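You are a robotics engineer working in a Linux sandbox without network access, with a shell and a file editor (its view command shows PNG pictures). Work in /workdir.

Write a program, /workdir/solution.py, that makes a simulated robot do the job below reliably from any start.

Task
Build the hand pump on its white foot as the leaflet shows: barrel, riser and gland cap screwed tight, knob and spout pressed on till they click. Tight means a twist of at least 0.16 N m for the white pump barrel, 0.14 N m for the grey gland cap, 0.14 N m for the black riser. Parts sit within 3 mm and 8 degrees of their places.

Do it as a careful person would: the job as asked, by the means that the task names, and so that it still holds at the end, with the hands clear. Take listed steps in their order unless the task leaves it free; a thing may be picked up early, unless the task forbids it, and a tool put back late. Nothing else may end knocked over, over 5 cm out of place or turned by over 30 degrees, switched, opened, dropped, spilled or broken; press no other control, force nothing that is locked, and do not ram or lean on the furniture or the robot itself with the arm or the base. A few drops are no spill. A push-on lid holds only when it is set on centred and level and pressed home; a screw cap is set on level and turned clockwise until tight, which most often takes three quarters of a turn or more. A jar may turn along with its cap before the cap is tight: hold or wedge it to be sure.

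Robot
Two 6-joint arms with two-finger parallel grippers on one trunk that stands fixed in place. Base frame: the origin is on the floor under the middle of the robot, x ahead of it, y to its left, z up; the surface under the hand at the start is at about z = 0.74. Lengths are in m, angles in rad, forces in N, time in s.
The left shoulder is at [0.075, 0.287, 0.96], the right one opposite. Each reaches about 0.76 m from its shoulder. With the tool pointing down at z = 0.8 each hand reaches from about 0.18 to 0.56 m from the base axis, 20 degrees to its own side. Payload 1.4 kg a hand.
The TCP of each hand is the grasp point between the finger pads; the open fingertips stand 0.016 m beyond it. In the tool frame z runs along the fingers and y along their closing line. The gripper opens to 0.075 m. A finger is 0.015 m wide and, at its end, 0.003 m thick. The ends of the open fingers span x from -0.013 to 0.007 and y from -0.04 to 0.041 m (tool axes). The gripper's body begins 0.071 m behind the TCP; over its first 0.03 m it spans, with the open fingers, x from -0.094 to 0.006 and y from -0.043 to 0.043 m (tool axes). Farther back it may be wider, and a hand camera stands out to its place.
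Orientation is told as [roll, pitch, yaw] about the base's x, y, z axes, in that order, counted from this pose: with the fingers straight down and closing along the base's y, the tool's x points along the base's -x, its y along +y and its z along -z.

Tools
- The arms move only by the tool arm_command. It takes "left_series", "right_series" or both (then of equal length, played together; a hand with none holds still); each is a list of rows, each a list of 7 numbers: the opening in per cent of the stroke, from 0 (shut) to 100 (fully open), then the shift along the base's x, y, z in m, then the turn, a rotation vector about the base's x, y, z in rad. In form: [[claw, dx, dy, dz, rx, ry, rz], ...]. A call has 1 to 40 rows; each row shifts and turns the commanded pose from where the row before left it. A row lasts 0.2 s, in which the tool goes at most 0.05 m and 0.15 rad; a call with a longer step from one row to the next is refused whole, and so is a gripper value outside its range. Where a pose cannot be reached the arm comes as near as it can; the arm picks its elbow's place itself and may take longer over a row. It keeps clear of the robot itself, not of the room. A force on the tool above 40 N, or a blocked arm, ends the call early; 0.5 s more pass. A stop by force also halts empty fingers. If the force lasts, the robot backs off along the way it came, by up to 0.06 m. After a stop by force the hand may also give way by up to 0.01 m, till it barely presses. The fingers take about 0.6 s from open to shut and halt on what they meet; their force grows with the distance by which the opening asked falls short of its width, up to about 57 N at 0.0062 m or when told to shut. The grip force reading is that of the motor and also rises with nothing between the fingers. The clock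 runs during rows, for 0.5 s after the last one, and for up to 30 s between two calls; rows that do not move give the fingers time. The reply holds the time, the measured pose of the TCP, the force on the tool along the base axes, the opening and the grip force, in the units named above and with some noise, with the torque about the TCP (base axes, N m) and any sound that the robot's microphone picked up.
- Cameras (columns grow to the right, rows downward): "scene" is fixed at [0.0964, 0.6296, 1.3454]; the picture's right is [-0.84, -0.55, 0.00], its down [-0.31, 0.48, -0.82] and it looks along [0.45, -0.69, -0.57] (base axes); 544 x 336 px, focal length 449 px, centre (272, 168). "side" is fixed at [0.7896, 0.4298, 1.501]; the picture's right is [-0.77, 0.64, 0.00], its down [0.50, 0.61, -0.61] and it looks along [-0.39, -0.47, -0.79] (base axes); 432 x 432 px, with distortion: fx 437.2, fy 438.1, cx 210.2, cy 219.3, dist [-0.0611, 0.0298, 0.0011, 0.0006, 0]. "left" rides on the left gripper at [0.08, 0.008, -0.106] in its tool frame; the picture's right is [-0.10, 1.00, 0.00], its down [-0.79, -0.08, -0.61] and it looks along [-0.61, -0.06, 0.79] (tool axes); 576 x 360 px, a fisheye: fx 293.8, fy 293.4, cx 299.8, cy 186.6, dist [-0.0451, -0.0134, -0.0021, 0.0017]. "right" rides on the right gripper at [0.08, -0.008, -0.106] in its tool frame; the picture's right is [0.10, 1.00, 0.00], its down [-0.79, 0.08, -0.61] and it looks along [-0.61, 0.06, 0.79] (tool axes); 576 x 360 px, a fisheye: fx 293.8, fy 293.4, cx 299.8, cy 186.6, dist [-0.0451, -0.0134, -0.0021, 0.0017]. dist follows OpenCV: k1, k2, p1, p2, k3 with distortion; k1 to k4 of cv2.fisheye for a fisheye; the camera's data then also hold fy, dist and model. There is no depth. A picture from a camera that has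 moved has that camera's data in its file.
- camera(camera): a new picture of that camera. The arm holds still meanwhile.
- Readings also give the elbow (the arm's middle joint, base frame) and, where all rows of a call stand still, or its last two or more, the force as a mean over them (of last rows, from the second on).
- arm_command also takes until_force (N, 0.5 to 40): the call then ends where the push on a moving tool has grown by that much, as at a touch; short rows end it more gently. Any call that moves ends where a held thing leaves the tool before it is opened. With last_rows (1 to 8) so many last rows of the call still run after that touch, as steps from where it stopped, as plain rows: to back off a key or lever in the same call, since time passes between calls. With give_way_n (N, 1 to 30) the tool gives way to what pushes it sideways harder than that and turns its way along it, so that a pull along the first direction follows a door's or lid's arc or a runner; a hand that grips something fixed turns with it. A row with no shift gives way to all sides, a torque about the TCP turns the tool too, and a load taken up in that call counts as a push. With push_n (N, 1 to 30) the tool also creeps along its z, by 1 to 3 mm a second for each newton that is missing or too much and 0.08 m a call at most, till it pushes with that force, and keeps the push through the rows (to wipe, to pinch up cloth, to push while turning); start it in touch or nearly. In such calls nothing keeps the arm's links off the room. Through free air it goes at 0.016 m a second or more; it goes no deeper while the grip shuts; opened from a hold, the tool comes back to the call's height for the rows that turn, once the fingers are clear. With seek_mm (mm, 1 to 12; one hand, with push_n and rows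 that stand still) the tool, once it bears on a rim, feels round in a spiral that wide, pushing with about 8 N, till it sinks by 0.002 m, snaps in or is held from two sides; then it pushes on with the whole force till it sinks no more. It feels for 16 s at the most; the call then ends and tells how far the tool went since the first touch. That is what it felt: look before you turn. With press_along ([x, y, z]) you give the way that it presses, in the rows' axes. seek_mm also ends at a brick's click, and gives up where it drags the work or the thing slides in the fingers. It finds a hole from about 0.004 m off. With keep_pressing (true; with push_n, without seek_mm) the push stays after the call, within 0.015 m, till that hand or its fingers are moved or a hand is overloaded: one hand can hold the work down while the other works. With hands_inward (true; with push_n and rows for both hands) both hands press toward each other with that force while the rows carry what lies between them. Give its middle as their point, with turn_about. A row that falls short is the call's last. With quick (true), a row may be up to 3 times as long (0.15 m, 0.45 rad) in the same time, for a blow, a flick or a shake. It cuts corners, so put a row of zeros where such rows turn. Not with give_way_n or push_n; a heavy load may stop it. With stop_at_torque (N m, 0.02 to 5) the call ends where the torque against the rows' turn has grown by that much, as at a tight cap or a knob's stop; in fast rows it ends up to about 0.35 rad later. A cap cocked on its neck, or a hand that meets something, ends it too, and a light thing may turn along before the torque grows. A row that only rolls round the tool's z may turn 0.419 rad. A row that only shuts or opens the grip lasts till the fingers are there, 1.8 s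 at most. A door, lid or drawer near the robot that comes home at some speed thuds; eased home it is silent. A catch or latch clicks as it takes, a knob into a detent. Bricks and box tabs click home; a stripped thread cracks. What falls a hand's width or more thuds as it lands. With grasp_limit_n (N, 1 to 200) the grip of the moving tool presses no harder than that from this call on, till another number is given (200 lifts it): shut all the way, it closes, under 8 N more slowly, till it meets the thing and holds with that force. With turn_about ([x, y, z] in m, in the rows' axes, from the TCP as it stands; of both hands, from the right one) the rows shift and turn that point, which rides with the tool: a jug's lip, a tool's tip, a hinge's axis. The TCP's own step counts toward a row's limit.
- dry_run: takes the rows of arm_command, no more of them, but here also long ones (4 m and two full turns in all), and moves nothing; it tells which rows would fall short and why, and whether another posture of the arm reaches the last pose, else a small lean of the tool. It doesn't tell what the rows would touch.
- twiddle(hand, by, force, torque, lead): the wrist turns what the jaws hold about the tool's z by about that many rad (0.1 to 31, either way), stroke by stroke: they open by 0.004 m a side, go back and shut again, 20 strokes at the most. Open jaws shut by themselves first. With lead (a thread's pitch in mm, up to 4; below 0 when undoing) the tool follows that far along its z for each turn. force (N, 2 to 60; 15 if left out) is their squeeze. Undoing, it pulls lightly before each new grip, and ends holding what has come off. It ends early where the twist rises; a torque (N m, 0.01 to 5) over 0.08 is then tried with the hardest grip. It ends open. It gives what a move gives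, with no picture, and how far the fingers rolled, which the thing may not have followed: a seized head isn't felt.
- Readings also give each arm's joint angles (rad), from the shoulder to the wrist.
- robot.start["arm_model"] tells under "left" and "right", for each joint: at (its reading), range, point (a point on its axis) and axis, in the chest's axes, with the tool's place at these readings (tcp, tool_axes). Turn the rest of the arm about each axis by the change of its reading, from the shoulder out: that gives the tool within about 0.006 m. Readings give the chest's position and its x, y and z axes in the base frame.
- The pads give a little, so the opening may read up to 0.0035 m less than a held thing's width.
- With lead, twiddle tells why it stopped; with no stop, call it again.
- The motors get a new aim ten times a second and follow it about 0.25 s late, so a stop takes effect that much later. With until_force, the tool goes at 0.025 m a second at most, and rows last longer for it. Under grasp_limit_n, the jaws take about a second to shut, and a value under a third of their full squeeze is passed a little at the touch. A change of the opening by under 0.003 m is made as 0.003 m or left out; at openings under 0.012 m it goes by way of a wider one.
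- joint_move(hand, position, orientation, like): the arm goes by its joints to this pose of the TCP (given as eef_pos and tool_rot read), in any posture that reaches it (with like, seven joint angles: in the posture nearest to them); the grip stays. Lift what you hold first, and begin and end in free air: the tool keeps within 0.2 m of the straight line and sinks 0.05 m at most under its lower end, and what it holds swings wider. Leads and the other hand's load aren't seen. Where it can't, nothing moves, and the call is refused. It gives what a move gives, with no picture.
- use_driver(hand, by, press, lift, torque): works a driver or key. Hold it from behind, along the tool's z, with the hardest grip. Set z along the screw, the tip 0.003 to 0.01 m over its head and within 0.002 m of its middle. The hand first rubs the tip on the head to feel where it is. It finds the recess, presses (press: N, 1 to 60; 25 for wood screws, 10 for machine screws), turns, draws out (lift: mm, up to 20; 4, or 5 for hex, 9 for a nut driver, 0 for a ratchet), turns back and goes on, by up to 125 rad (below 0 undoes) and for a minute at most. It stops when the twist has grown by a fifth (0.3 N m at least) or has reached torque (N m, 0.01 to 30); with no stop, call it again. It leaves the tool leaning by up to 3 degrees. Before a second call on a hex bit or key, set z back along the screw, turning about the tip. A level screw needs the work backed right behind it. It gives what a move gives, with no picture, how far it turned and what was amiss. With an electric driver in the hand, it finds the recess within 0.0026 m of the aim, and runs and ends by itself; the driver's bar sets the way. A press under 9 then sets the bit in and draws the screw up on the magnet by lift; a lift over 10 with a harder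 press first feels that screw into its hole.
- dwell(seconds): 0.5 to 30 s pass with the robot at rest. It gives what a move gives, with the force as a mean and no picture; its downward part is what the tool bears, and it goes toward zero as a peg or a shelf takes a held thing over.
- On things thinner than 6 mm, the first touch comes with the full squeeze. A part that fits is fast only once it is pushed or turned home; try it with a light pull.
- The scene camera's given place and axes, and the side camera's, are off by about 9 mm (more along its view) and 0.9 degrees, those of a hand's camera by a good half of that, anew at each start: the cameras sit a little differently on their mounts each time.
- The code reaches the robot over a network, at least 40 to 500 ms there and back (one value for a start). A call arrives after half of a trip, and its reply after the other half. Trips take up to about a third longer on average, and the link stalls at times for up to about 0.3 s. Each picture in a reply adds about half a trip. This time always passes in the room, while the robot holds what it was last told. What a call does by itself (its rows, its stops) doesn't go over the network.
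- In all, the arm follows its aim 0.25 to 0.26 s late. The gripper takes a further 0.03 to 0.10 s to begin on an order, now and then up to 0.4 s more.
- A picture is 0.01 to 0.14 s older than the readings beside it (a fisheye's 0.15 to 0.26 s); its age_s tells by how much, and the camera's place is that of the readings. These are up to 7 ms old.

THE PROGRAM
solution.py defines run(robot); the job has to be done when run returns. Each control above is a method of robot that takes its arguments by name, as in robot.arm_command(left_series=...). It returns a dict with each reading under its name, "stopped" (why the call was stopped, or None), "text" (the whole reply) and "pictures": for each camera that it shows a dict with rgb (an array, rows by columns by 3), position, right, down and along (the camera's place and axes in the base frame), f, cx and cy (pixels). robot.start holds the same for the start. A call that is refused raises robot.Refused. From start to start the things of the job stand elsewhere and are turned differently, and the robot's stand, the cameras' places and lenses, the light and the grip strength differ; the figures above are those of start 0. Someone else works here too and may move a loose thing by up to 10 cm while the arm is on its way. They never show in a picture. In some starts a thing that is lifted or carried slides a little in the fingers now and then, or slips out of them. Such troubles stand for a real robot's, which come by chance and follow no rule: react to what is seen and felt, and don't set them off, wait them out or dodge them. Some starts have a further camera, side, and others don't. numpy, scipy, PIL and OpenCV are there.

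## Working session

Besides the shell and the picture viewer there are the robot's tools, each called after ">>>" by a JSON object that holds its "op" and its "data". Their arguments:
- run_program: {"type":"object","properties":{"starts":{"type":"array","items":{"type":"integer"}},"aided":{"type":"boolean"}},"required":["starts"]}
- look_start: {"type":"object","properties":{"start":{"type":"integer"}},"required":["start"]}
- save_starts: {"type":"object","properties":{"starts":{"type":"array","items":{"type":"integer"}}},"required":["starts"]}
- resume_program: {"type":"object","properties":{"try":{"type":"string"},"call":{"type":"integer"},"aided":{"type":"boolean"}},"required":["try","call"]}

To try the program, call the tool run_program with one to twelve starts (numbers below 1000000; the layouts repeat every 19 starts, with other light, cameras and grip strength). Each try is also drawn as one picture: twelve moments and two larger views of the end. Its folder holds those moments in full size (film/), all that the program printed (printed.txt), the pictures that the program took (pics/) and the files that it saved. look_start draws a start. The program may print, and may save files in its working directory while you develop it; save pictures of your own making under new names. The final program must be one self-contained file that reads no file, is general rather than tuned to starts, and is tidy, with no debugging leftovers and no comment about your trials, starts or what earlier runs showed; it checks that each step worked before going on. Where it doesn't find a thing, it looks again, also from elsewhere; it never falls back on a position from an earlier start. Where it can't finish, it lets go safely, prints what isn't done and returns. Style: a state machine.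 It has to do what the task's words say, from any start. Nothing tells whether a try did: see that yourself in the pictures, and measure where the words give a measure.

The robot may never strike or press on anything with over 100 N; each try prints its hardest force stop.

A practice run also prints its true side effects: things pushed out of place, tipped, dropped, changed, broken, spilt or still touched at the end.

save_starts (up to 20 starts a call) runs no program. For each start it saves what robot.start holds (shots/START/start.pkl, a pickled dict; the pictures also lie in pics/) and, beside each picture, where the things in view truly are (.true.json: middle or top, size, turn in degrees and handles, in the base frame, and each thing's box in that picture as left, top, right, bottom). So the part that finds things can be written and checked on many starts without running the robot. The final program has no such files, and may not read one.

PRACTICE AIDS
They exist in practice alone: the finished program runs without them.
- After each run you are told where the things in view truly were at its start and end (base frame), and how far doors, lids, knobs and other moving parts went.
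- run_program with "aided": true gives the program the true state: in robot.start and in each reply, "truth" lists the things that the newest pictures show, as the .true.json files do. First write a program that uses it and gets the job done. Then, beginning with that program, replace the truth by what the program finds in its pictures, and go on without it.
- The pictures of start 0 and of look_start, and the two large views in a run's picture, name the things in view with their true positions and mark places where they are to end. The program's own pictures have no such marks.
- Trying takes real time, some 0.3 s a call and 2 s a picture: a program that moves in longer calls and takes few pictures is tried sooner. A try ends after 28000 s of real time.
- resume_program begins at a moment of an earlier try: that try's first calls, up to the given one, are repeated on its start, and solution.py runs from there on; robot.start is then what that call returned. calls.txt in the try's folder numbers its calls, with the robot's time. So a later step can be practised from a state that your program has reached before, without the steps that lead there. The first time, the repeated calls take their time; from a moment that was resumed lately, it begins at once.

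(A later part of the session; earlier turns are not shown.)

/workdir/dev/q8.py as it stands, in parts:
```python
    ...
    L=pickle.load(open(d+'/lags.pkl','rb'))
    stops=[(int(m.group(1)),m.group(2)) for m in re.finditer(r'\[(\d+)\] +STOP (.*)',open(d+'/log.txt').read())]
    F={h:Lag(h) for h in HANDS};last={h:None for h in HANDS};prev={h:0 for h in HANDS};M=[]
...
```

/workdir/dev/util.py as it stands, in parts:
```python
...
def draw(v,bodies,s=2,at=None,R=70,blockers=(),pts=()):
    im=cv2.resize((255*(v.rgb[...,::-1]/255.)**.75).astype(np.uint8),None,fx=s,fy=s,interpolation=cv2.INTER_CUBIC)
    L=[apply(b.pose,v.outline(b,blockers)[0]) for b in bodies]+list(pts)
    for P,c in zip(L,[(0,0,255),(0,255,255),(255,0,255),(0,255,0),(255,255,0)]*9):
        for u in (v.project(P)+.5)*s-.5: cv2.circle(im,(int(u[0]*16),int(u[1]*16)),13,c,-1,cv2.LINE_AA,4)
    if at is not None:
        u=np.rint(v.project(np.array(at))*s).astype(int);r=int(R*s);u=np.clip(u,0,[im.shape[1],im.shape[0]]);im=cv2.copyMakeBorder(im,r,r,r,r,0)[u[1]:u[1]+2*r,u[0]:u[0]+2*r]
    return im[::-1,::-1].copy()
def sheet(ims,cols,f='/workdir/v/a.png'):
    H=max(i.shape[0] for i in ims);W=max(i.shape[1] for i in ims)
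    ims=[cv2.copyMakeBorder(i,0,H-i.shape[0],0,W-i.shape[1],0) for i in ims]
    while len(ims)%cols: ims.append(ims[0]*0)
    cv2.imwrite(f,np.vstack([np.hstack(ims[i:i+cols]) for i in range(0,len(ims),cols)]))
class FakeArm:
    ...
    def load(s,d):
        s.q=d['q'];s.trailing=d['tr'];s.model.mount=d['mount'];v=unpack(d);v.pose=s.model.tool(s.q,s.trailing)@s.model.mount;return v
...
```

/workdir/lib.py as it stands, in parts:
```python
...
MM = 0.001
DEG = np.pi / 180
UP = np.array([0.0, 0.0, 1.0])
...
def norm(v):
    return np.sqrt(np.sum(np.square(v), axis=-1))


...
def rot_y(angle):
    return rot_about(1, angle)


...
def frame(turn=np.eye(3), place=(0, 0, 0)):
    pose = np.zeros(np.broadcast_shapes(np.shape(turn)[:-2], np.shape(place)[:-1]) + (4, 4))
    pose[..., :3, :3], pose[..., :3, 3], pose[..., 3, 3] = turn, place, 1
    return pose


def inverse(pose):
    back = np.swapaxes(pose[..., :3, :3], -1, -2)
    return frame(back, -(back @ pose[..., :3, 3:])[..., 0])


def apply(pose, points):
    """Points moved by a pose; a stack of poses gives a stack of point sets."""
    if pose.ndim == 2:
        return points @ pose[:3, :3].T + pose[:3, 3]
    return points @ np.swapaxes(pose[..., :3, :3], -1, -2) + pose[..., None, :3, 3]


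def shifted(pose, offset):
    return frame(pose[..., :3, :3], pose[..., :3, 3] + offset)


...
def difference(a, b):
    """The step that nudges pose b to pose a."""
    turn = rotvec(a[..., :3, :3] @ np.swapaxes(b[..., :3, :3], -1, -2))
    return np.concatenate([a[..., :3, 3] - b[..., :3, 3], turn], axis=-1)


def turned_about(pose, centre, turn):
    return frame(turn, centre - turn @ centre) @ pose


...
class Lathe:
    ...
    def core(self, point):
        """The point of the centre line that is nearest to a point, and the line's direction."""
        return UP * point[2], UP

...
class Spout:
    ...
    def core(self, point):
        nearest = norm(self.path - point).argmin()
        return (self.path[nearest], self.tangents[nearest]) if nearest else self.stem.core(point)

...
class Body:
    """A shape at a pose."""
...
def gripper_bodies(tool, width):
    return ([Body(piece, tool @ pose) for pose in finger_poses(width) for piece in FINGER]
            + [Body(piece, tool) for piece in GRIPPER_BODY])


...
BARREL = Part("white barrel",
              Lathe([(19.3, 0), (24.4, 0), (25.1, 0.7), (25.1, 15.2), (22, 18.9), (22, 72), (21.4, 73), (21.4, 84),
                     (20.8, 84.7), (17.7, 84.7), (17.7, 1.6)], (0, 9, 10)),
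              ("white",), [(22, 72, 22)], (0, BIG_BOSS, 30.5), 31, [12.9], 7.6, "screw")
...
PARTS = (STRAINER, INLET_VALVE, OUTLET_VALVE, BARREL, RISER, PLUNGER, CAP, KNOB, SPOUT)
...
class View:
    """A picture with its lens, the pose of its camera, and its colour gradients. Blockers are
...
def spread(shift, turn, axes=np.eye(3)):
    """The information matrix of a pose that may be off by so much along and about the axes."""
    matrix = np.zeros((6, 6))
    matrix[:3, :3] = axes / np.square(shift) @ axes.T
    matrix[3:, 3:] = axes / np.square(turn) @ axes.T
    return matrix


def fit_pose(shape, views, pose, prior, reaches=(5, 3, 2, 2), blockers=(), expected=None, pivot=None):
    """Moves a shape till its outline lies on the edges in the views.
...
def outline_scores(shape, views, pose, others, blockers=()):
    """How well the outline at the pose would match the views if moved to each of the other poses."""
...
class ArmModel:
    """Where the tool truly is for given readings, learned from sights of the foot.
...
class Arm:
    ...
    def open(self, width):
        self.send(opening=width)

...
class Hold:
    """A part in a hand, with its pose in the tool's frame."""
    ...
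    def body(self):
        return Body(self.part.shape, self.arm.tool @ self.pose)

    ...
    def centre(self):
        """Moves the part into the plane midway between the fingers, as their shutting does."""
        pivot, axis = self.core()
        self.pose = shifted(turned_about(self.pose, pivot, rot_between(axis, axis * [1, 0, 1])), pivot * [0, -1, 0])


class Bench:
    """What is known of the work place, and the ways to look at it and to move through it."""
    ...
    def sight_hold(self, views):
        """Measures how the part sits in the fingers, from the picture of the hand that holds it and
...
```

```bash
cd /workdir && sed -n 140,300p src/70_bench.py; sed -n 1,143p src/60_finding.py
```

```text
    # ---- looking

    def look(self, arm):
        """Takes a picture, and learns from it what there is to learn about the arm and the table."""
        view = arm.view()
        view.blockers = arm.other.bodies()[-len(GRIPPER_BODY):]
        if self.hold:
            view.blockers.append(self.hold.body())
        if self.foot is None:
            pose = search_foot(view)
            if pose is None:
                return view
            self.foot = frame(rot_z(np.arctan2(pose[1, 0], pose[0, 0])), (*pose[:2, 3], TABLE_Z))
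            self.ground = Ground(self.foot)
        view.sighted = sight_foot(arm, view, self.foot, self.bodies()[1:])
        if view.sighted and not self.built:
            self.palettes[arm.hand].learn(view, self.foot, self.bodies()[1:])
        if self.ground.field is not None:
            self.take_in(arm, view)
        return view

    def take_in(self, arm, view):
        self.palettes[arm.hand].sort(view)
        if np.trace(view.doubt[:3, :3]) < (5 * MM) ** 2:
            self.ground.carve(view)

    def viewpoints(self, arm, target, distances, count=2500):
        """Safe poses of an arm, as joint angles and eyes, from which its camera sees the target."""
        def draw(low, high):
            return self.random.uniform(low, high, count)

        heading = np.arctan2(*(target - arm_base(arm.hand))[1::-1]) + draw(-1, 1)
        turns = tilted_tool(np.zeros(3), heading, draw(-10, 60) * DEG)[:, :3, :3] @ rot_z(draw(-1.2, 1.2))
        lean = draw(14, 32) * DEG
        sights = unit(np.stack([-np.sin(lean), draw(-0.2, 0.2), np.cos(lean)], axis=1)) * draw(*distances)[:, None]
        tools = frame(turns, target - (turns @ (arm.model.mount[:3, 3] + sights)[..., None])[..., 0])
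        q, margin = arm.model.joints(tools, rough=True)
        tools, q = tools[margin > 0.08][:400], q[margin > 0.08][:400]
        safe = self.path_room(arm, q) > 30 * MM if len(q) else []
        return q[safe], (tools @ arm.model.mount)[safe, :3, 3]

    def look_at(self, target, distances=(0.17, 0.28), steepness=0.85, unlike=()):
        """A list with a picture of a place from as near as may be, from about this steeply above
        it and across the given views; it is empty where no camera gets there. A hand that holds
        a part stays where it is."""
        holder, options = self.hold and self.hold.arm, []
        for arm in self.arms.values():
            for q, eye in zip(*self.viewpoints(arm, target, distances)) if arm is not holder else ():
                way = unit(eye - target)
                novelty = min([norm(np.cross(way, unit(view.eye - target))) for view in unlike] + [1])
                options.append((2 * abs(way[2] - steepness) + 5 * norm(eye - target) - 1.5 * novelty
                                + 0.15 * abs(q - arm.q).max(), arm, q, eye))
        around = target + circle(5) * 12 * MM + UP * 10 * MM
        bodies = [body for body in self.bodies() if body.distance(target) > 5 * MM]
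        bodies += holder.bodies() if holder else []

        def hidden(eye):
            return np.max([body.hides(around, eye, MM) for body in bodies] + [[0] * 5], axis=0).mean()

        options = [(cost + 2 * hidden(eye), arm, q)
                   for cost, arm, q, eye in sorted(options, key=lambda option: option[0])[:25]]
        for _, arm, q in sorted(options, key=lambda option: option[0])[:4]:
            with suppress(Trouble):
                self.travel(arm if holder else self.turn_to(arm.hand), q)
                return [self.look(arm)]
        return []

    def survey(self):
        """Finds the foot, calibrates both arms on it, and maps the table with the parts on it."""
        for arm in self.arms.values():
            self.park(arm)
        taken = []
        for lookouts, arm in product(self.LOOKOUTS, self.arms.values()):
            if not arm.model.sights:
                taken += self.survey_with(arm, lookouts)
        if not all(arm.model.sights for arm in self.arms.values()):
            raise Trouble("the white foot wasn't found")
        for arm, view, q, trailing in taken:
            if not view.sighted:
                view.pose, view.doubt = arm.model.expect(q, trailing)
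            self.take_in(arm, view)
            self.surveyed.append(view)
        for part in (STRAINER, INLET_VALVE, OUTLET_VALVE, KNOB, BARREL, PLUNGER, CAP, RISER, SPOUT):
            for sighting in search_part(part, self.surveyed, self.ground, self.bodies())[:1]:
                self.loose[part] = sighting
                if sighting.merit < self.SURE:
                    self.lose(part)
        self.charted = self.bodies()
        self.ground.update(self.surveyed, self.charted)
        for view in self.surveyed:
            view.slope_x = view.slope_y = view.strokes = None

    def survey_with(self, arm, lookouts):
        """Has one arm look for the foot from high up, then at the foot from where that teaches most,
        then at its half of the table. Returns the views with the arm's state at each."""
        side, taken = SIDE[arm.hand], []

        def look_from(q=None):
            with suppress(Trouble):
                if q is not None:
                    self.travel(arm, q)
                taken.append((arm, self.look(arm), arm.q, arm.trailing))

        self.turn_to(arm.hand)
        for x, y, heading, tilt in lookouts:
            arm.run([arm.model.joints(tilted_tool((x, y * side, 0.935), heading * side * DEG, tilt * DEG))[0]])
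            if not taken:
                arm.find_mount()
            look_from()
        if not arm.model.sights:
            arm.run([arm.parking()])
            return []
        q, _ = self.viewpoints(arm, apply(self.foot, FOOT.middle), (0.2, 0.34))
        slopes = arm.model.camera(q, 0 * q)[1] if len(q) else None
        for _ in range(min(6, len(q))):
            doubts = slopes @ arm.model.doubt @ slopes.transpose(0, 2, 1) + 3 * ArmModel.SCATTER
            best = np.linalg.slogdet(doubts)[1].argmax()
            slopes[best] = 0
            look_from(q[best])
        for x, y in ((0.14, 0.04), (0.12, 0.25), (-0.08, 0.25), (-0.13, 0.06)):
            target = apply(self.foot, np.array([x, y * side, 0]))
            q, eyes = self.viewpoints(arm, target, (0.24, 0.34))
            if len(q):
                look_from(q[unit(eyes - target)[:, 2].argmax()])
        return taken

    def search_near(self, part, views, spot):
        """Sightings of a loose part near a spot. One that was in hand may have fallen onto the foot."""
        bodies = self.bodies()
        found = search_part(part, views, self.ground, bodies, spot)
        if part in self.handled and bodies[0].distance(spot) < 70 * MM and not (found and found[0].merit > 0.6):
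            for level in FOOT.levels:
                found += search_part(part, views, self.ground, bodies, spot, level)
            for guess in best_first(found)[:3]:
                if len(views) > 1 and 0.1 < guess.merit < 0.6:
                    leaning = search_leaning(part, views[-3:], guess.pose, bodies, part.shape.middle, -8 * MM, 12 * MM)
                    found += [replace(sighting, merit=sighting.merit - 0.06) for sighting in leaning]
        return best_first(found)

    def inspect(self, part, place):
        """The best sighting of a part in two close looks at a place; one that is mostly hidden counts
        less. If the part was elsewhere when the table was mapped, it can't be where something bulky stands."""
        close = self.look_at(place, steepness=0.95)
        close += self.look_at(place, steepness=0.7, unlike=close)
        found, bodies = self.search_near(part, close, place), self.bodies()
        bulky = self.ground.bulky(bodies) & any(body.shape is part.shape for body in self.charted)
        for sighting in found:
            points = apply(sighting.pose, part.skin[::3])
            shown = max(view.shows(points, bodies).mean() for view in close)
            sighting.merit *= ramp(shown, 0.1, 0.7) * (bulky[self.ground.index(points)].mean() < 0.5)
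        return best_first([Sighting(None, None), *found])[0]

    def hunt(self, part, enough):
        """Looks for a loose part: first where it was last, then all over the table, till a sighting
        has enough merit. Returns whether it was found."""
        spots, views, places, best = apply(self.foot, np.array(self.SWEEP)), [], [], Sighting(None, None)
        if part in self.traces:
            trace = np.array([*self.traces[part][:2], TABLE_Z])
            spots = [trace, trace, *sorted(spots, key=lambda spot: norm(spot - trace))]
        for spot in spots:
# ---------------------------------------------------------------------------- finding the parts

@dataclass
class Sighting:
    """Where a part is, how firmly that is known, and how well the pictures bore it out."""
    pose: np.ndarray
    information: np.ndarray
    merit: float = 0.0
    count: int = 0


def resting(shift, turn):
    """The information about a thing that rests on the table, but may be shifted and turned on it."""
    return spread([shift, shift, 0.3 * MM], [0.4 * DEG, 0.4 * DEG, turn])


def colour_share(part, view, pose, blockers):
    """How much of the part's face has its colours in this view."""
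    points, normals = apply(pose, part.skin), part.skin_normals @ pose[:3, :3].T
    points = points[np.sum(normals * unit(view.eye - points), axis=1) > 0.4]
    points = points[::len(points) // 60 + 1]
    spots = view.index(view.project(points[view.shows(points, blockers)]))
    return np.max([view.classes[name][spots] for name in part.colours], axis=0).mean() / 255 if len(spots[0]) else 0.0


def measure(part, views, pose, information, blockers, reaches=(4, 3, 2, 2)):
    """Fits a part in each view by itself, since each camera is a little off, and merges the fits."""
    lever = frame(place=part.shape.middle)
    total, pull, merits, counts = information.copy(), np.zeros(6), [0.0], [0]
    for view in views:
        doubt = view.doubt_at(apply(pose, part.shape.middle))
        prior = np.linalg.inv(np.linalg.inv(information) + doubt)
        fit = fit_pose(part.shape, [view], pose, prior, reaches, blockers)
        if fit.count >= 12:
            merits.append(fit.support * min(1.0, 0.15 + 1.2 * colour_share(part, view, fit.pose, blockers)))
            counts.append(fit.count)
            if fit.support > 0.4:
                softened = np.linalg.inv(2 * np.eye(6) + fit.information @ doubt)
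                total += softened @ fit.information
                pull += softened @ (fit.information + prior) @ difference(fit.pose @ lever, pose @ lever)
    pose = nudged(pose @ lever, np.linalg.solve(total, pull)) @ inverse(lever)
    return Sighting(pose, total, np.dot(merits, counts) / max(sum(counts), 1), sum(counts))


def best_views(views, pose, part, blockers, most):
    """The views that show the most of a part at this pose."""
    points = apply(pose, part.skin[::len(part.skin) // 20])
    middle = points.mean(axis=0)
    worth = np.array([view.shows(points, blockers).mean() ** 2 / norm(middle - view.eye) for view in views])
    return [views[i] for i in np.argsort(-worth)[:most] if worth[i] > max(0.35 * worth.max(), 0.3)]


def colour_matches(part, rest, views, hidden, cells, cluttered):
    """Places where a level cut through the resting part meets its colours, with their scores."""
    step = Ground.CELL
    reach = int((part.shape.bound + 20 * MM) / step)
    window = cells[:2 * reach + 1, :2 * reach + 1] - cells[reach, reach]

    def cut(yaw, z):
        inside = (Body(part.shape, frame(rot_z(yaw)) @ rest).distance(window + UP * z) < MM).astype(np.uint8)
        if part.round and inside.any():
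            cv2.fillConvexPoly(inside, cv2.convexHull(np.argwhere(inside.T)), 1)
        return inside > 0

    heights = apply(rest, part.skin)[:, 2].min() + np.arange(5, 45, 2) * MM
    height = np.average(heights, weights=np.array([cut(0, z).mean() for z in heights]) ** 10)
    share, seen = np.zeros(cells.shape[:2], np.float32), np.zeros(cells.shape[:2], np.float32)
    for view, mask in zip(views, hidden):
        points = cells * [1, 1, 0] + UP * height
        spots = view.index(view.project(points))
        weight = (view.usable & ~mask)[spots] * ramp(norm(points - view.eye), 0.6, 0.3)
        share += weight * view.classes[part.colours[0]][spots] / 255
        seen += weight
    share /= seen + 0.1
    on_end = part.round and abs(rest[2, 2]) > 0.99
    yaws = np.arange(0, 360, 360 if on_end else 12) * DEG
    scores = []
    for yaw in yaws:
        inside = cut(yaw, height)
        away = ndimage.distance_transform_edt(~inside) * step
        near, around = (away > 4 * MM) & (away < 11 * MM), (away > 10 * MM) & (away < 20 * MM)
        scores.append(cv2.filter2D(share, -1, inside / inside.sum() - 0.8 * near / near.sum())
                      - 0.6 * cv2.filter2D(cluttered.astype(np.float32), -1, around / around.sum()))
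    best, turns = np.max(scores, axis=0), yaws[np.argmax(scores, axis=0)]
    peaks = np.argwhere((best == ndimage.maximum_filter(best, 9)) & (best > 0.1))
    return sorted(((best[i, j], frame(rot_z(turns[i, j]), cells[i, j] * [1, 1, 0]) @ rest) for i, j in peaks),
                  key=lambda match: -match[0])[:4]


def align(part, views, pose, bodies):
    """Slides and turns a resting part till its outline matches best, and measures it there."""
    good = best_views(views, pose, part, bodies, 5)
    if not good or min(body.distance(apply(pose, part.skin[::5])).min() for body in bodies) < -10 * MM:
        return Sighting(pose, None)
    middle = apply(pose, part.shape.middle)
    yaws = (0,) if part.round and abs(pose[2, 2]) > 0.99 else np.arange(-16, 17, 4) * DEG
    shifts = np.mgrid[-9:10:1.5, -9:10:1.5, 0:1].reshape(3, -1).T * MM
    others = np.vstack([shifted(turned_about(pose, middle, rot_z(yaw)), shifts) for yaw in yaws])
    pose = others[outline_scores(part.shape, good, pose, others, bodies).argmax()]
    return measure(part, good, pose, resting(2 * MM, 3 * DEG), bodies)


def best_first(sightings):
    return sorted(sightings, key=lambda sighting: -sighting.merit)


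def search_part(part, views, ground, bodies, near=None, level=0.0):
    """Sightings of a part that rests on the table, or at a level above it on the foot, which is the
    first of the bodies. The search goes everywhere, or near a point."""
    window = np.s_[:, :]
    if near is not None:
        window = tuple(slice(max(spot - 55, 0), spot + 56) for spot in ground.index(near))
    cells = ground.cells[window]
    if level:
        cluttered = bodies[0].distance(cells + UP * level) > 25 * MM
        borne = bodies[0].distance(ground.cells + UP * level) < 15 * MM
    else:
        cluttered = ((ground.free > 0) & ~ground.air())[window]
        for body in bodies:
            cluttered &= body.distance(cells + UP * 10 * MM) > 5 * MM
        borne = ground.margins()[0] > -8
    hidden = [view.silhouette((bodies[1:] if level else bodies) + view.blockers, 2) for view in views]
    matches = [(score, pose) for rest in part.rests
               for score, pose in colour_matches(part, shifted(rest, level * UP), views, hidden, cells, cluttered)
               if borne[ground.index(apply(pose, part.shape.middle))]]
    poses = [pose for score, pose in matches if score > 0.5 * max(score for score, _ in matches)]
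    poses += [turned_about(pose, apply(pose, part.shape.middle), rot_z(np.pi)) for pose in poses
              if part.round and abs(pose[2, 2]) < 0.99]
    return best_first(align(part, views, pose, bodies) for pose in poses)


def search_leaning(part, views, level, bodies, pivot, lowest, highest):
    """Sightings of a part that leans away from a level pose about a pivot, at heights in a range."""
    shifts = np.mgrid[-6:7:2, -6:7:2, lowest / MM:highest / MM:2].reshape(3, -1).T * MM
    guesses = []
    for lean, count in ((8, 6), (16, 12), (25, 16)):
        for axis in circle(count):
            pose = turned_about(level, apply(level, pivot), rot(lean * DEG * axis))
            others = shifted(pose, shifts)
            scores = outline_scores(part.shape, views, others[len(others) // 2], others, bodies)
            guesses.append((scores.max(), others[scores.argmax()]))
    return [measure(part, views, pose, spread(2 * MM, 6 * DEG), bodies, (5, 3, 2, 2))
            for _, pose in sorted(guesses, key=lambda guess: -guess[0])[:4]]
```

```bash
cd /workdir && grep -E -B3 -A4 "  hold 0\.([0-3]|4[0-4])" runs/04[6-9]_*/log.txt runs/05[0-3]_*/log.txt | sed 's/runs\///; s/\/log.txt//' | cut -c1-150 | head -130; sed -n 1,60p src/45_motion.py | grep -n "def view" ; grep -n -A22 "def view" src/45_motion.py
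```

```text
048_start179-[174]   straight [-3.1  1.3 -2.3]
048_start179-[177]   grip 38 42.1 36
048_start179-[178]   straight [-0.4  5.  -3.2]
048_start179:[179]   hold 0.392 [ -9.2   0.6   7.5  -1.4 -12.1  -0.5] foot [False]
048_start179-[179] SET_IN barrel  |r t57 z37 ->seat
048_start179-[182]   hold 0.757 [ 0.  -0.6 10.1  1.8 11.6  1.9] foot [True]
048_start179-[182] SET_IN barrel  |r t69 z40 ->seat
048_start179-[184]   hold 0.747 [-0.2  0.3  0.3  0.2 -0.5 -0.3] foot [False]
--
048_start183-[143]   straight [-2.3  1.6  1.3]
048_start183-[144]   grip 38 16.2 32.9
048_start183-[145]   straight [ 3.9  2.8 -0.7]
048_start183:[146]   hold 0.37 [ -0.9   1.6   9.2  -5.4 -18.3  -1.3] foot [True]
048_start183-[146] SET_IN valve  |l t41 z20 ->seat
048_start183-[151]   hold 0.528 [ 3.8  0.7 -7.1  1.6 12.   7.8] foot [True, True]
048_start183-[151] SET_IN valve  |l t53 z18 ->seat
048_start183-[156]   hold 0.599 [ 0.9 -0.3 -1.3 -2.1 -0.1  2.8] foot [True, True]
--
049_start188-[135] APPROACH valve  |l t140 z20 ->90(0.36,0.06) |l t60 z17 ->seat
049_start188-[139]   straight [-0.8 -2.3  1. ]
049_start188-[142]   grip 38 15.4 36.5
049_start188:[144]   hold 0.309 [0. 0. 0. 0. 0. 0.] foot [False]
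049_start188-[144] SET_DOWN valve  |l t149 z20 ->90(0.36,0.06) |l t60 z17 ->seat
049_start188-[147]   hold 0 [0. 0. 0. 0. 0. 0.] foot [True]
049_start188-[148]   straight [-2.   1.6 -1.6]
049_start188-[153]   straight [-2.9 -1.3 -1.8]
--
049_start188-[162]   straight [-2.4  0.5  2.1]
049_start188-[163]   grip 38 14.7 33.5
049_start188-[164]   straight [ 2.   4.5 -0.8]
049_start188:[165]   hold 0.415 [-0.9 -1.   1.1  0.5 -0.8 -0.5] foot [True]
049_start188-[165] SET_IN valve  |l t49 z16 ->seat
049_start188:[171]   hold 0.417 [ 0.6  0.6  0.4  0.4 35.2  0.7] foot [True, True]
049_start188-[171] SET_DOWN valve  |l t95 z15 ->90(0.36,0.06) |l t60 z17 ->seat
049_start188-[173]   hold 0.637 [ 0.5 -0.1 -1.   0.   3.3  0. ] foot [True]
049_start188-[179] APPROACH valve  |l t60 z17 ->seat
049_start188-[184]   settle [0.5 1.3 0.4] 
--
051_start210-[116]   straight [ 2.3 -1.3  3.1]
051_start210-[117]   grip 38 24.5 33.4
051_start210-[118]   straight [ 1.6  1.7 -1.2]
051_start210:[119]   hold 0.35 [0. 0. 0. 0. 0. 0.] foot [True]
051_start210-[119] SET_DOWN valve  |l t-123 z20 ->51(0.50,0.39) |l t70 z18 ->seat
051_start210:[122]   hold 0.372 [-13.7   0.7  10.7  -2.5 -20.3   1.1] foot [True]
051_start210-[122] SET_DOWN valve  |l t-60 z7 ->51(0.50,0.39) |l t70 z18 ->seat
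051_start210:[124]   hold 0.398 [ 6.7  1.   3.7 -2.2 -8.4  0.4] foot [True]
051_start210-[124] SET_DOWN valve  |l t-46 z16 ->51(0.50,0.39) |l t70 z18 ->seat
051_start210:[126]   hold 0.394 [ 0.1  0.1 -0.2 -0.1 -0.1  0.2] foot [True]
051_start210-[132]   straight [-0.4  3.1 -1.2]
051_start210-[132] APPROACH valve  |l t70 z18 ->seat
051_start210-[134] TROUBLE it is no longer there 
051_start210-[134] RECOVER valve 
--
052_start203-[727]   straight [ 1.7  0.2 -3.6]
052_start203-[730]   grip 38 10.9 30.5
052_start203-[731]   straight [ 1.7  1.6 -3.2]
052_start203:[732]   hold 0.395 [-0.6  0.4  0.4 -1.8  0.5 -0.9] foot [False]
052_start203-[732] SET_IN spout  |r t80 z45 ->seat
052_start203-[738]   hold 0.534 [ 0.5 -1.1 -1.3 -4.5  2.3  1.8] foot [False, True]
052_start203-[738] SET_IN spout  |r t82 z46 ->seat
052_start203-[743]   hold 0.534 [ 0.2 -0.  -1.   1.7 -0.7  0.3] foot [False, True]
--
053_start213-[766] APPROACH spout  |r t100 z66 ->93(0.43,-0.14) |r t90 z47 ->seat
053_start213-[771]   settle [-0.5 -0.3  0.8] 
053_start213-[775]   grip 38 12 32.3
053_start213:[777]   hold 0.311 [0. 0. 0. 0. 0. 0.] foot [False]
053_start213-[777] SET_DOWN spout  |r t100 z66 ->93(0.43,-0.14) |r t90 z47 ->seat
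053_start213:[779]   hold 0.321 [0. 0. 0. 0. 0. 0.] foot [True]
053_start213-[785]   straight [-2.3  0.8 -2.4]
053_start213-[785] APPROACH spout  |r t90 z47 ->seat
053_start213-[790]   settle [ 0.4 -1.8 -1.3] 
053_start213-[791]   straight [-1.  -2.6 -0. ]
282:    def view(self):
283-        """A picture placed by the arm's model, with the gripper masked out."""
284-        view = self.picture()
285-        view.pose, view.doubt = self.model.expect(self.q, self.trailing)
286-        view.usable &= ~view.silhouette(self.bodies()[:2 * len(FINGER)], 2)
287-        view.usable[298:, 88:512] = False
288-        return view
```

```bash
cd /workdir && cat > dev/sw.py <<'EOF'
# experiments: wide search of the hold
from util import *
import json
by={p.name:p for p in PARTS}
class A:
    def __init__(s,mount,hand): s.model=ArmModel(hand);s.model.mount=mount;s.hand=hand
def setup(d,foot,views):
    b=Bench.__new__(Bench);b.foot=foot;b.loose={};b.coming=[]
    b.built={by[k]:x for k,x in d['things'].items() if k!=d['hold'][0]}
    a=A(d['mount'],d['hand']);a.width=d['width']
    b.hold=Hold(by[d['hold'][0]],a,d['hold'][1].copy(),d['width']);return b
def wide(b,views):
    hold, shape = b.hold, b.hold.part.shape
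    to_tool = hold.arm.model.mount @ inverse(views[0].pose)
    bodies = [Body(body.shape, to_tool @ body.pose) for body in b.bodies()]
    views = [copy(view) for view in views]
    for view in views:
        view.pose = to_tool @ view.pose
        view.blockers = [] if view is views[0] else gripper_bodies(frame(), hold.arm.width)
    (pivot, axis), closing = hold.core(), np.array([0.0, 1.0, 0.0])
    axes0 = np.stack([np.cross(closing, axis), closing, axis], axis=1);out=[]
    for swing in np.arange(-120,121,20):
        axes=rot_y(swing*DEG)@axes0;pose=turned_about(hold.pose,pivot,rot_y(swing*DEG))
        prior = spread([1.2 * MM, 0.5 * MM, 1.2 * MM], [0.8 * DEG, 2 * DEG, 3 * DEG], axes) / len(views) ** 2
        shifts = np.mgrid[-6:7:1.5, 0:1, -15:16:1.5].reshape(3, -1).T * MM @ axes.T
        others = np.vstack([shifted(turned_about(pose, pivot, rot_y(turn)), shifts) for turn in np.arange(-9, 10, 3) * DEG])
        sc=outline_scores(shape, views, pose, others, bodies);slid=others[sc.argmax()]
        f=fit_pose(shape, views, slid, prior, (5, 3, 2, 2), bodies, pivot=pivot)
        out.append((swing,sc.max(),f))
    return out,views
if __name__=='__main__':
    foot,REC,built=pickle.load(open('/workdir/runs/056_start230/log.pkl','rb'))
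    d=[d for d in REC if d['n']==139][0];ims=[]
    for n in (186,189,194,200,205,211):
        f='/workdir/runs/055_start230/pics/%d_left'%n;j=json.load(open(f+'.json'));j['rgb']=cv2.imread(f+'.png')[...,::-1]
        v=View(j);v.usable=d['usable'];b=setup(d,foot,[v]);b.built={}
        p0=b.hold.pose;s=b.sight_hold([v]);print(n,'old %.2f'%s,(difference(b.hold.pose,p0)*[1e3,1e3,1e3,57,57,57]).round(0))
        b.hold.pose=p0;t=time.time();out,vs=wide(b,[v]);print('  ',' '.join('%d:%.2f/%.2f/%d'%(a,sc,f.support,f.count) for a,sc,f in out),'%.1fs'%(time.time()-t))
        best=max(out,key=lambda o:o[2].support)[2];print('  ',(difference(best.pose,p0)*[1e3,1e3,1e3,57,57,57]).round(0))
        ims.append(draw(vs[0],[Body(BARREL.shape,best.pose)],2,np.zeros(3),110))
    sheet(ims,3)
EOF
cd dev && python sw.py | cut -c1-400
```

```text
186 old 0.85 [-13.  -1.   4.   1.  -9.  -0.]
   -120:0.22/0.26/319 -100:0.12/0.17/225 -80:0.18/0.38/182 -60:0.22/0.37/222 -40:0.27/0.39/197 -20:0.42/0.85/143 0:0.44/0.85/145 20:0.27/0.37/315 40:0.17/0.23/436 60:0.11/0.20/401 80:0.13/0.23/305 100:0.19/0.24/290 120:0.18/0.18/233 0.8s
   [-13.  -1.   4.  -1.  -9.  -1.]
189 old 0.66 [-3. -2. -5. -3.  8. -3.]
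   -120:0.23/0.39/266 -100:0.27/0.49/194 -80:0.23/0.35/194 -60:0.25/0.33/224 -40:0.22/0.29/159 -20:0.24/0.41/153 0:0.31/0.66/281 20:0.30/0.54/295 40:0.22/0.31/460 60:0.19/0.34/404 80:0.19/0.29/294 100:0.23/0.24/240 120:0.12/0.15/252 0.8s
   [-3. -2. -5. -3.  8. -3.]
194 old 0.44 [-6. -1. -2.  2.  7.  1.]
   -120:0.23/0.38/281 -100:0.29/0.28/276 -80:0.25/0.35/200 -60:0.22/0.28/201 -40:0.18/0.29/150 -20:0.17/0.20/255 0:0.27/0.44/215 20:0.22/0.57/275 40:0.20/0.29/433 60:0.16/0.22/486 80:0.20/0.26/350 100:0.23/0.35/146 120:0.16/0.18/249 0.7s
   [-6. -2. -3.  2.  7. -2.]
200 old 0.13 [0. 0. 0. 0. 0. 0.]
   -120:0.22/0.36/270 -100:0.30/0.30/262 -80:0.25/0.31/195 -60:0.22/0.29/213 -40:0.19/0.25/217 -20:0.16/0.25/255 0:0.16/0.52/273 20:0.19/0.52/274 40:0.19/0.28/434 60:0.15/0.20/461 80:0.20/0.30/274 100:0.28/0.22/250 120:0.13/0.26/177 0.8s
   [-9. -2.  0. -4.  7. -2.]
205 old 0.35 [0. 0. 0. 0. 0. 0.]
   -120:0.20/0.35/288 -100:0.29/0.31/290 -80:0.19/0.22/195 -60:0.15/0.20/199 -40:0.13/0.19/237 -20:0.14/0.21/169 0:0.26/0.35/176 20:0.24/0.46/320 40:0.20/0.29/430 60:0.16/0.20/451 80:0.19/0.27/270 100:0.23/0.39/138 120:0.10/0.25/41 0.8s
   [ 11.   1. -21.  -3.  14.   0.]
211 old 0.28 [0. 0. 0. 0. 0. 0.]
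   -120:0.19/0.38/257 -100:0.28/0.33/220 -80:0.19/0.23/194 -60:0.16/0.22/213 -40:0.14/0.20/193 -20:0.15/0.23/168 0:0.24/0.30/182 20:0.24/0.35/313 40:0.20/0.28/433 60:0.17/0.19/460 80:0.20/0.27/255 100:0.24/0.37/141 120:0.11/0.14/173 0.8s
   [-100.   -1.    1.    2. -126.    2.]
```

View /workdir/v/a.png

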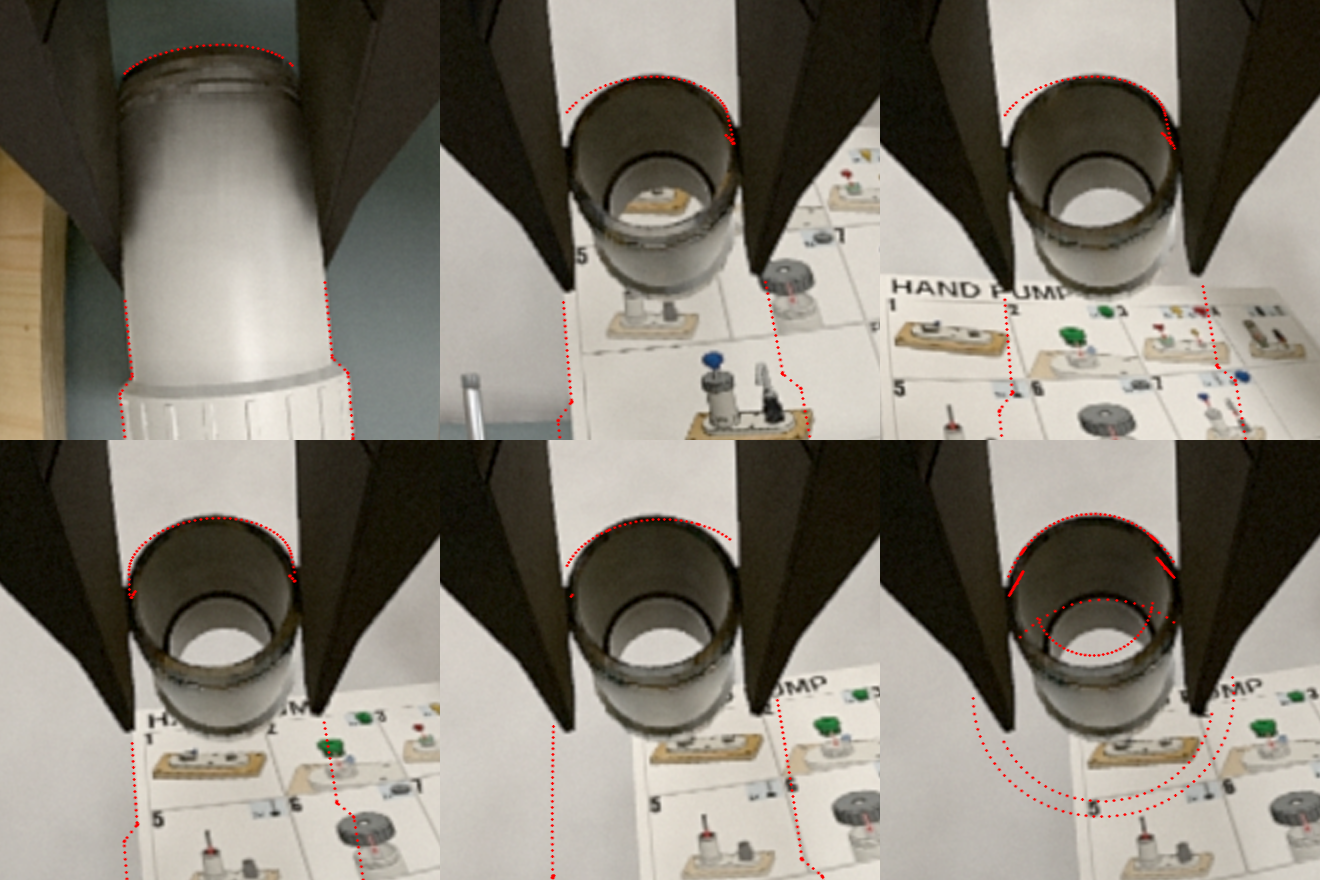

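```bash
cd /workdir && grep -n -A12 "def core" src/*.py | cut -c1-160; cat > dev/sw2.py <<'EOF'
from sw import *
def prep(b,views):
    hold=b.hold;to_tool = hold.arm.model.mount @ inverse(views[0].pose)
    bodies = [Body(body.shape, to_tool @ body.pose) for body in b.bodies()]
    views = [copy(view) for view in views]
    for view in views:
        view.pose = to_tool @ view.pose
        view.blockers = [] if view is views[0] else gripper_bodies(frame(), hold.arm.width)
    return views,bodies
def wide2(hold,views,bodies,top=6):
    shape=hold.part.shape
    (pivot, axis), closing = hold.core(), np.array([0.0, 1.0, 0.0])
    axes0 = np.stack([np.cross(closing, axis), closing, axis], axis=1);G=[]
    for swing,slide in product(np.arange(-120,121,15),np.arange(-48,49,16)):
        axes=rot_y(swing*DEG)@axes0;pose=shifted(turned_about(hold.pose,pivot,rot_y(swing*DEG)),slide*MM*axes[:,2])
        if norm(replace(hold,pose=pose).core()[0]-pivot)>9*MM: continue
        shifts = np.mgrid[-9:10:1.5, 0:1, -8:9:1.6].reshape(3, -1).T * MM @ axes.T
        others = np.vstack([shifted(turned_about(pose, pivot, rot_y(turn)), shifts) for turn in np.arange(-6, 7, 3) * DEG])
        sc=outline_scores(shape, views, pose, others, bodies);G.append((sc.max(),swing,slide,others[sc.argmax()],axes))
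    out=[]
    for sc,swing,slide,pose,axes in sorted(G,key=lambda g:-g[0])[:top]:
        prior = spread([1.2 * MM, 0.5 * MM, 1.2 * MM], [0.8 * DEG, 2 * DEG, 3 * DEG], axes) / len(views) ** 2
        out.append((swing,slide,sc,fit_pose(shape, views, pose, prior, (5, 3, 2, 2), bodies, pivot=pivot)))
    return out,len(G)
def load(n,h):
    f='/workdir/runs/055_start230/pics/%d_%s'%(n,h);j=json.load(open(f+'.json'));j['rgb']=cv2.imread(f+'.png')[...,::-1];return View(j)
if __name__=='__main__':
    foot,REC,built=pickle.load(open('/workdir/runs/056_start230/log.pkl','rb'))
    d=[d for d in REC if d['n']==139][0];ims=[]
    for n in (186,189,194,200,205,211):
        v=load(n,'left');v.usable=d['usable'];b=setup(d,foot,[v]);b.built={}
        if n>186: b.hold.pose=P
        b.hold.centre();vs,bodies=prep(b,[v])
        t=time.time();out,k=wide2(b.hold,vs,bodies,10);print(n,k,' '.join('%d,%d:%.2f/%.2f/%d'%(a,s,sc,f.support,f.count) for a,s,sc,f in out),'%.1fs'%(time.time()-t))
        best=max(out,key=lambda o:o[3].support)[3]
        if n==186: P=best.pose
        ims.append(draw(vs[0],[Body(BARREL.shape,best.pose)],2,np.zeros(3),110))
    sheet(ims,3)
EOF
cd dev && python sw2.py | cut -c1-400
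```

```text
src/20_shapes.py:69:    def core(self, point):
src/20_shapes.py-70-        """The point of the centre line that is nearest to a point, and the line's direction."""
src/20_shapes.py-71-        return UP * point[2], UP
src/20_shapes.py-72-
src/20_shapes.py-73-    def resting_turns(self):
src/20_shapes.py-74-        """How it can lie on a table: on either end, or on a side of its convex outline that has
src/20_shapes.py-75-        the centre of its mass above it."""
src/20_shapes.py-76-        cells = np.mgrid[0:self.radius:0.5 * MM, 0:1, 0:self.height:0.5 * MM].reshape(3, -1).T
src/20_shapes.py-77-        centre = np.array([0, np.average(cells[:, 2], weights=cells[:, 0] * (self.distance(cells) <= 0))])
src/20_shapes.py-78-        outline = np.vstack([self.profile, self.profile * [-1, 1]])
src/20_shapes.py-79-        hull = ConvexHull(outline)
src/20_shapes.py-80-        tilts = [np.arctan2(outward, -upward)
src/20_shapes.py-81-                 for (outward, upward, _), (a, b) in zip(hull.equations, outline[hull.simplices])
--
src/20_shapes.py:120:    def core(self, point):
src/20_shapes.py-121-        nearest = norm(self.path - point).argmin()
src/20_shapes.py-122-        return (self.path[nearest], self.tangents[nearest]) if nearest else self.stem.core(point)
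src/20_shapes.py-123-
src/20_shapes.py-124-    def resting_turns(self):
src/20_shapes.py-125-        return [rot_x(side * 93 * DEG) @ rot_z(-side * 1.5 * DEG) for side in (1, -1)]
src/20_shapes.py-126-
src/20_shapes.py-127-    def tube_ring(self, index, count):
src/20_shapes.py-128-        across = np.cross(self.tangents[index], [0, 1, 0])
src/20_shapes.py-129-        return circle(count)[:, :2] @ np.array([across, [0, 1, 0]])
src/20_shapes.py-130-
src/20_shapes.py-131-    def edges(self, eye, spacing):
src/20_shapes.py-132-        points, tangents = self.stem.edges(eye, spacing)
--
src/70_bench.py:14:    def core(self):
src/70_bench.py-15-        """Where the part's centre line passes between the pads, and its direction there."""
src/70_bench.py-16-        point, direction = self.part.shape.core(apply(inverse(self.pose), UP * 6 * MM))
src/70_bench.py-17-        return apply(self.pose, point), self.pose[:3, :3] @ direction
src/70_bench.py-18-
src/70_bench.py-19-    def centre(self):
src/70_bench.py-20-        """Moves the part into the plane midway between the fingers, as their shutting does."""
src/70_bench.py-21-        pivot, axis = self.core()
src/70_bench.py-22-        self.pose = shifted(turned_about(self.pose, pivot, rot_between(axis, axis * [1, 0, 1])), pivot * [0, -1, 0])
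src/70_bench.py-23-
src/70_bench.py-24-
src/70_bench.py-25-class Bench:
src/70_bench.py-26-    """What is known of the work place, and the ways to look at it and to move through it."""
186 119 -15,16:0.54/0.85/145 0,16:0.44/0.85/144 -30,32:0.43/0.49/99 -45,32:0.39/0.56/79 0,0:0.39/0.62/144 -15,0:0.37/0.78/143 -15,32:0.37/0.44/109 -60,48:0.34/0.34/90 -30,16:0.32/0.52/151 -75,32:0.32/0.42/108 2.0s
189 119 15,0:0.40/0.66/282 120,-32:0.33/0.30/40 120,-48:0.32/0.61/36 60,48:0.31/0.41/242 -30,48:0.31/0.45/27 -120,-16:0.30/0.41/245 105,-48:0.29/0.55/105 15,-16:0.29/0.58/317 0,0:0.29/0.45/152 -120,0:0.29/0.39/222 2.0s
194 119 -30,48:0.42/0.44/32 -15,48:0.41/0.42/56 -45,48:0.39/0.48/31 105,-48:0.35/0.36/138 15,0:0.33/0.60/273 120,-32:0.33/0.33/49 -60,48:0.32/0.46/34 0,32:0.32/0.58/153 120,-48:0.32/0.50/38 -90,-16:0.32/0.28/242 1.9s
200 119 -30,48:0.38/0.48/29 -45,48:0.38/0.52/32 105,-48:0.36/0.39/136 -60,48:0.34/0.54/36 120,-48:0.34/0.36/107 120,-32:0.33/0.45/45 -90,-16:0.32/0.43/168 -15,48:0.31/0.45/29 105,-32:0.31/0.44/157 60,48:0.31/0.38/239 2.0s
205 119 105,-48:0.39/0.39/145 120,-48:0.36/0.48/38 -45,48:0.36/0.48/32 120,-32:0.36/0.41/45 105,-32:0.33/0.43/155 -90,-16:0.32/0.42/164 -30,48:0.32/0.35/31 60,48:0.31/0.36/240 -90,0:0.31/0.31/233 -60,48:0.30/0.51/34 2.0s
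211 119 105,-48:0.38/0.34/128 120,-48:0.35/0.44/38 -45,48:0.35/0.44/32 120,-32:0.35/0.42/44 105,-32:0.33/0.42/153 -90,-16:0.33/0.42/164 -30,48:0.32/0.20/57 60,48:0.30/0.39/241 105,-16:0.30/0.40/141 -90,0:0.30/0.35/232 2.0s
```

View /workdir/v/a.png

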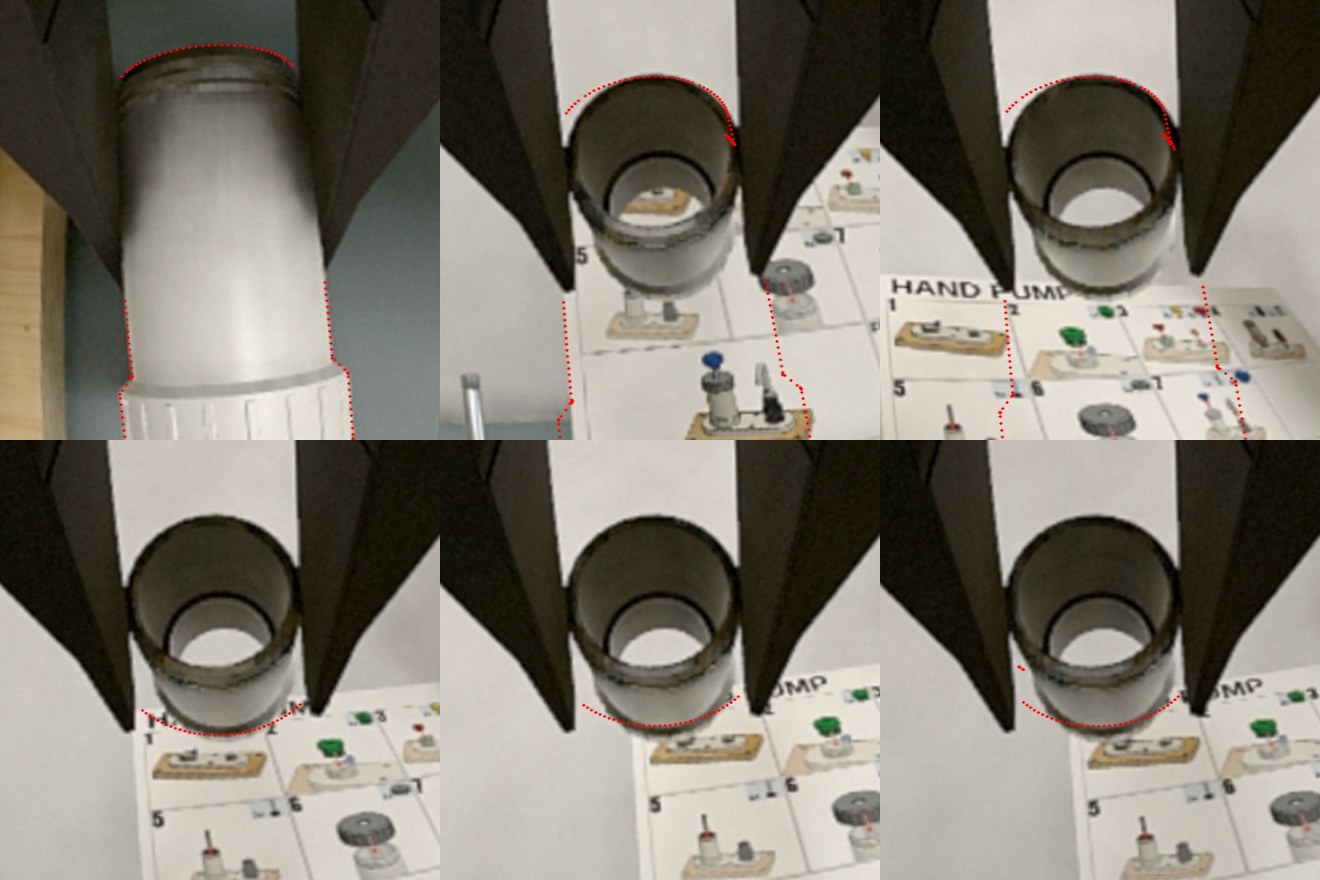

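```bash
cd /workdir && sed -n 1,68p src/20_shapes.py; cat > dev/sw3.py <<'EOF'
from sw2 import *
foot,REC,built=pickle.load(open('/workdir/runs/056_start230/log.pkl','rb'))
d=[d for d in REC if d['n']==139][0];ims=[]
for n in (189,205):
    v=load(n,'left');v.usable=d['usable'];b=setup(d,foot,[v]);b.built={};vs,bodies=prep(b,[v]);R=[]
    for th in np.arange(120,171,4):
        base=frame(rot_y(th*DEG))@frame(place=(0,0,-.075));sh=np.mgrid[-24:25:1.5,-3:4:1.5,-24:31:1.5].reshape(3,-1).T*MM
        o=shifted(base,sh);sc=outline_scores(BARREL.shape,vs,base,o,bodies);R.append((sc.max(),th,sh[sc.argmax()]*1e3,o[sc.argmax()]))
    for sc,th,s,p in sorted(R,key=lambda r:-r[0])[:3]:
        f=fit_pose(BARREL.shape,vs,p,spread(2*MM,4*DEG),(5,3,2,2),bodies);print(n,'%.2f'%sc,th,s,'%.2f'%f.support,f.count,f.pose[:3,2],apply(f.pose,UP*.0847)*1e3)
        ims.append(draw(vs[0],[Body(BARREL.shape,f.pose)],3,np.zeros(3),70))
print(d['hold'][1])
sheet(ims,3)
EOF
cd dev && python sw3.py | cut -c1-400
```

```text
# ---------------------------------------------------------------------------- shapes
# A shape gives the signed distance of points to its surface, the edges that an eye at some place
# could see on it, as points with tangents, and lumps: sets of points whose convex hulls cover it.
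# All are in the shape's own frame.

def join_edges(pieces):
    return np.vstack([p for p, _ in pieces]), np.vstack([t for _, t in pieces])


def ring_edge(centre, radius, spacing, start=0.0, end=2 * np.pi):
    out = circle(max(6, int((end - start) * radius / spacing)), start, end)
    return centre + radius * out, np.cross(UP, out)


def line_edge(a, b, spacing):
    count = max(1, int(norm(np.subtract(b, a)) / spacing))
    return line(a, b, count), np.tile(unit(np.subtract(b, a)), (count, 1))


class Lathe:
    """A solid of revolution about z. Its profile, (radius, height) in mm, runs outward along the
    bottom, up the outside and back in; creases are the corners that show as lines."""
    CELL, BORDER = 0.2 * MM, 40 * MM

    def __init__(self, profile, creases=()):
        self.profile, self.creases = np.array(profile, float) * MM, creases
        self.radius, self.height = self.profile.max(axis=0)
        self.middle = UP * self.height / 2
        self.bound = np.hypot(self.radius, self.height / 2)
        self.sides = np.roll(self.profile, -1, axis=0) - self.profile
        self.normals = unit(self.sides[:, ::-1] * [1, -1])
        self.lumps = [np.vstack([circle(14) * r + UP * z for r, z in (corner, corner + side)])
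                      for corner, side, normal in zip(self.profile, self.sides, self.normals) if normal[0] > 0.2]
        self.field = None

    def distance(self, points):
        if self.field is None:
            size = (np.array([self.radius, self.height + self.BORDER]) + self.BORDER) / self.CELL
            solid = np.zeros(size.astype(int)[::-1], np.uint8)
            corners = (self.profile + [0, self.BORDER]) / self.CELL
            cv2.fillPoly(solid, [np.rint(corners * 16).astype(np.int32)], 1, shift=4)
            self.field = self.CELL * (ndimage.distance_transform_edt(1 - solid)
                                      - np.maximum(ndimage.distance_transform_edt(solid) - 1, 0))
        col = np.hypot(points[..., 0], points[..., 1]) / self.CELL + 0.5
        row = (points[..., 2] + self.BORDER) / self.CELL + 0.5
        return self.field[np.clip(row, 0, self.field.shape[0] - 1).astype(int),
                          np.minimum(col, self.field.shape[1] - 1).astype(int)]

    def edges(self, eye, spacing):
        pieces = []
        away, bearing = np.hypot(eye[0], eye[1]) + 1e-9, np.arctan2(eye[1], eye[0])
        for i, (r, z) in enumerate(self.profile):
            if r > 0:
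                points, tangents = ring_edge(UP * z, r, spacing)
                sight = np.stack([points[:, :2] @ eye[:2] / r - r, eye[2] - points[:, 2]], axis=1)
                before, after = (sight @ self.normals[[i - 1, i]].T > 0).T
                shown = before | after if i in self.creases else before ^ after
                pieces.append((points[shown], tangents[shown]))
            outward, upward = self.normals[i]
            if outward > 0.2 and norm(self.sides[i]) > 0.8 * spacing:
                cosine = (r - upward / outward * (eye[2] - z)) / away
                if abs(cosine) < 1:
                    r2, z2 = self.profile[i] + self.sides[i]
                    for angle in bearing + np.array([1, -1]) * np.arccos(cosine):
                        out = np.array([np.cos(angle), np.sin(angle), 0])
                        pieces.append(line_edge(out * r + UP * z, out * r2 + UP * z2, spacing))
        return join_edges(pieces)

189 0.42 128 [-24.   0.   6.] 0.49 203 [ 0.757  -0.0171 -0.6531] [-17.2186  -0.3912   1.0338]
189 0.41 156 [-22.5  -1.5   7.5] 0.69 243 [ 0.4055  0.0437 -0.913 ] [-19.1748   0.0289  -0.8328]
189 0.38 132 [-24.   0.   6.] 0.46 188 [ 0.7541 -0.0155 -0.6565] [-17.222   -0.3817   1.0091]
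205 0.41 156 [-24.   -1.5   9. ] 0.70 244 [ 0.4028  0.0415 -0.9143] [-19.1808  -0.0041  -0.758 ]
205 0.39 128 [-12.    0.   -1.5] 0.39 211 [ 0.7676  0.0174 -0.6407] [-6.5751  0.1537 -6.4046]
205 0.35 132 [-24.   0.   6.] 0.46 201 [ 0.7519 -0.0326 -0.6584] [-18.1157  -0.3698   1.7447]
[[-0.3338 -0.0938 -0.938   0.0552]
 [-0.2572  0.9663 -0.0051  0.0004]
 [ 0.9069  0.2396 -0.3467  0.0255]
 [ 0.      0.      0.      1.    ]]
```

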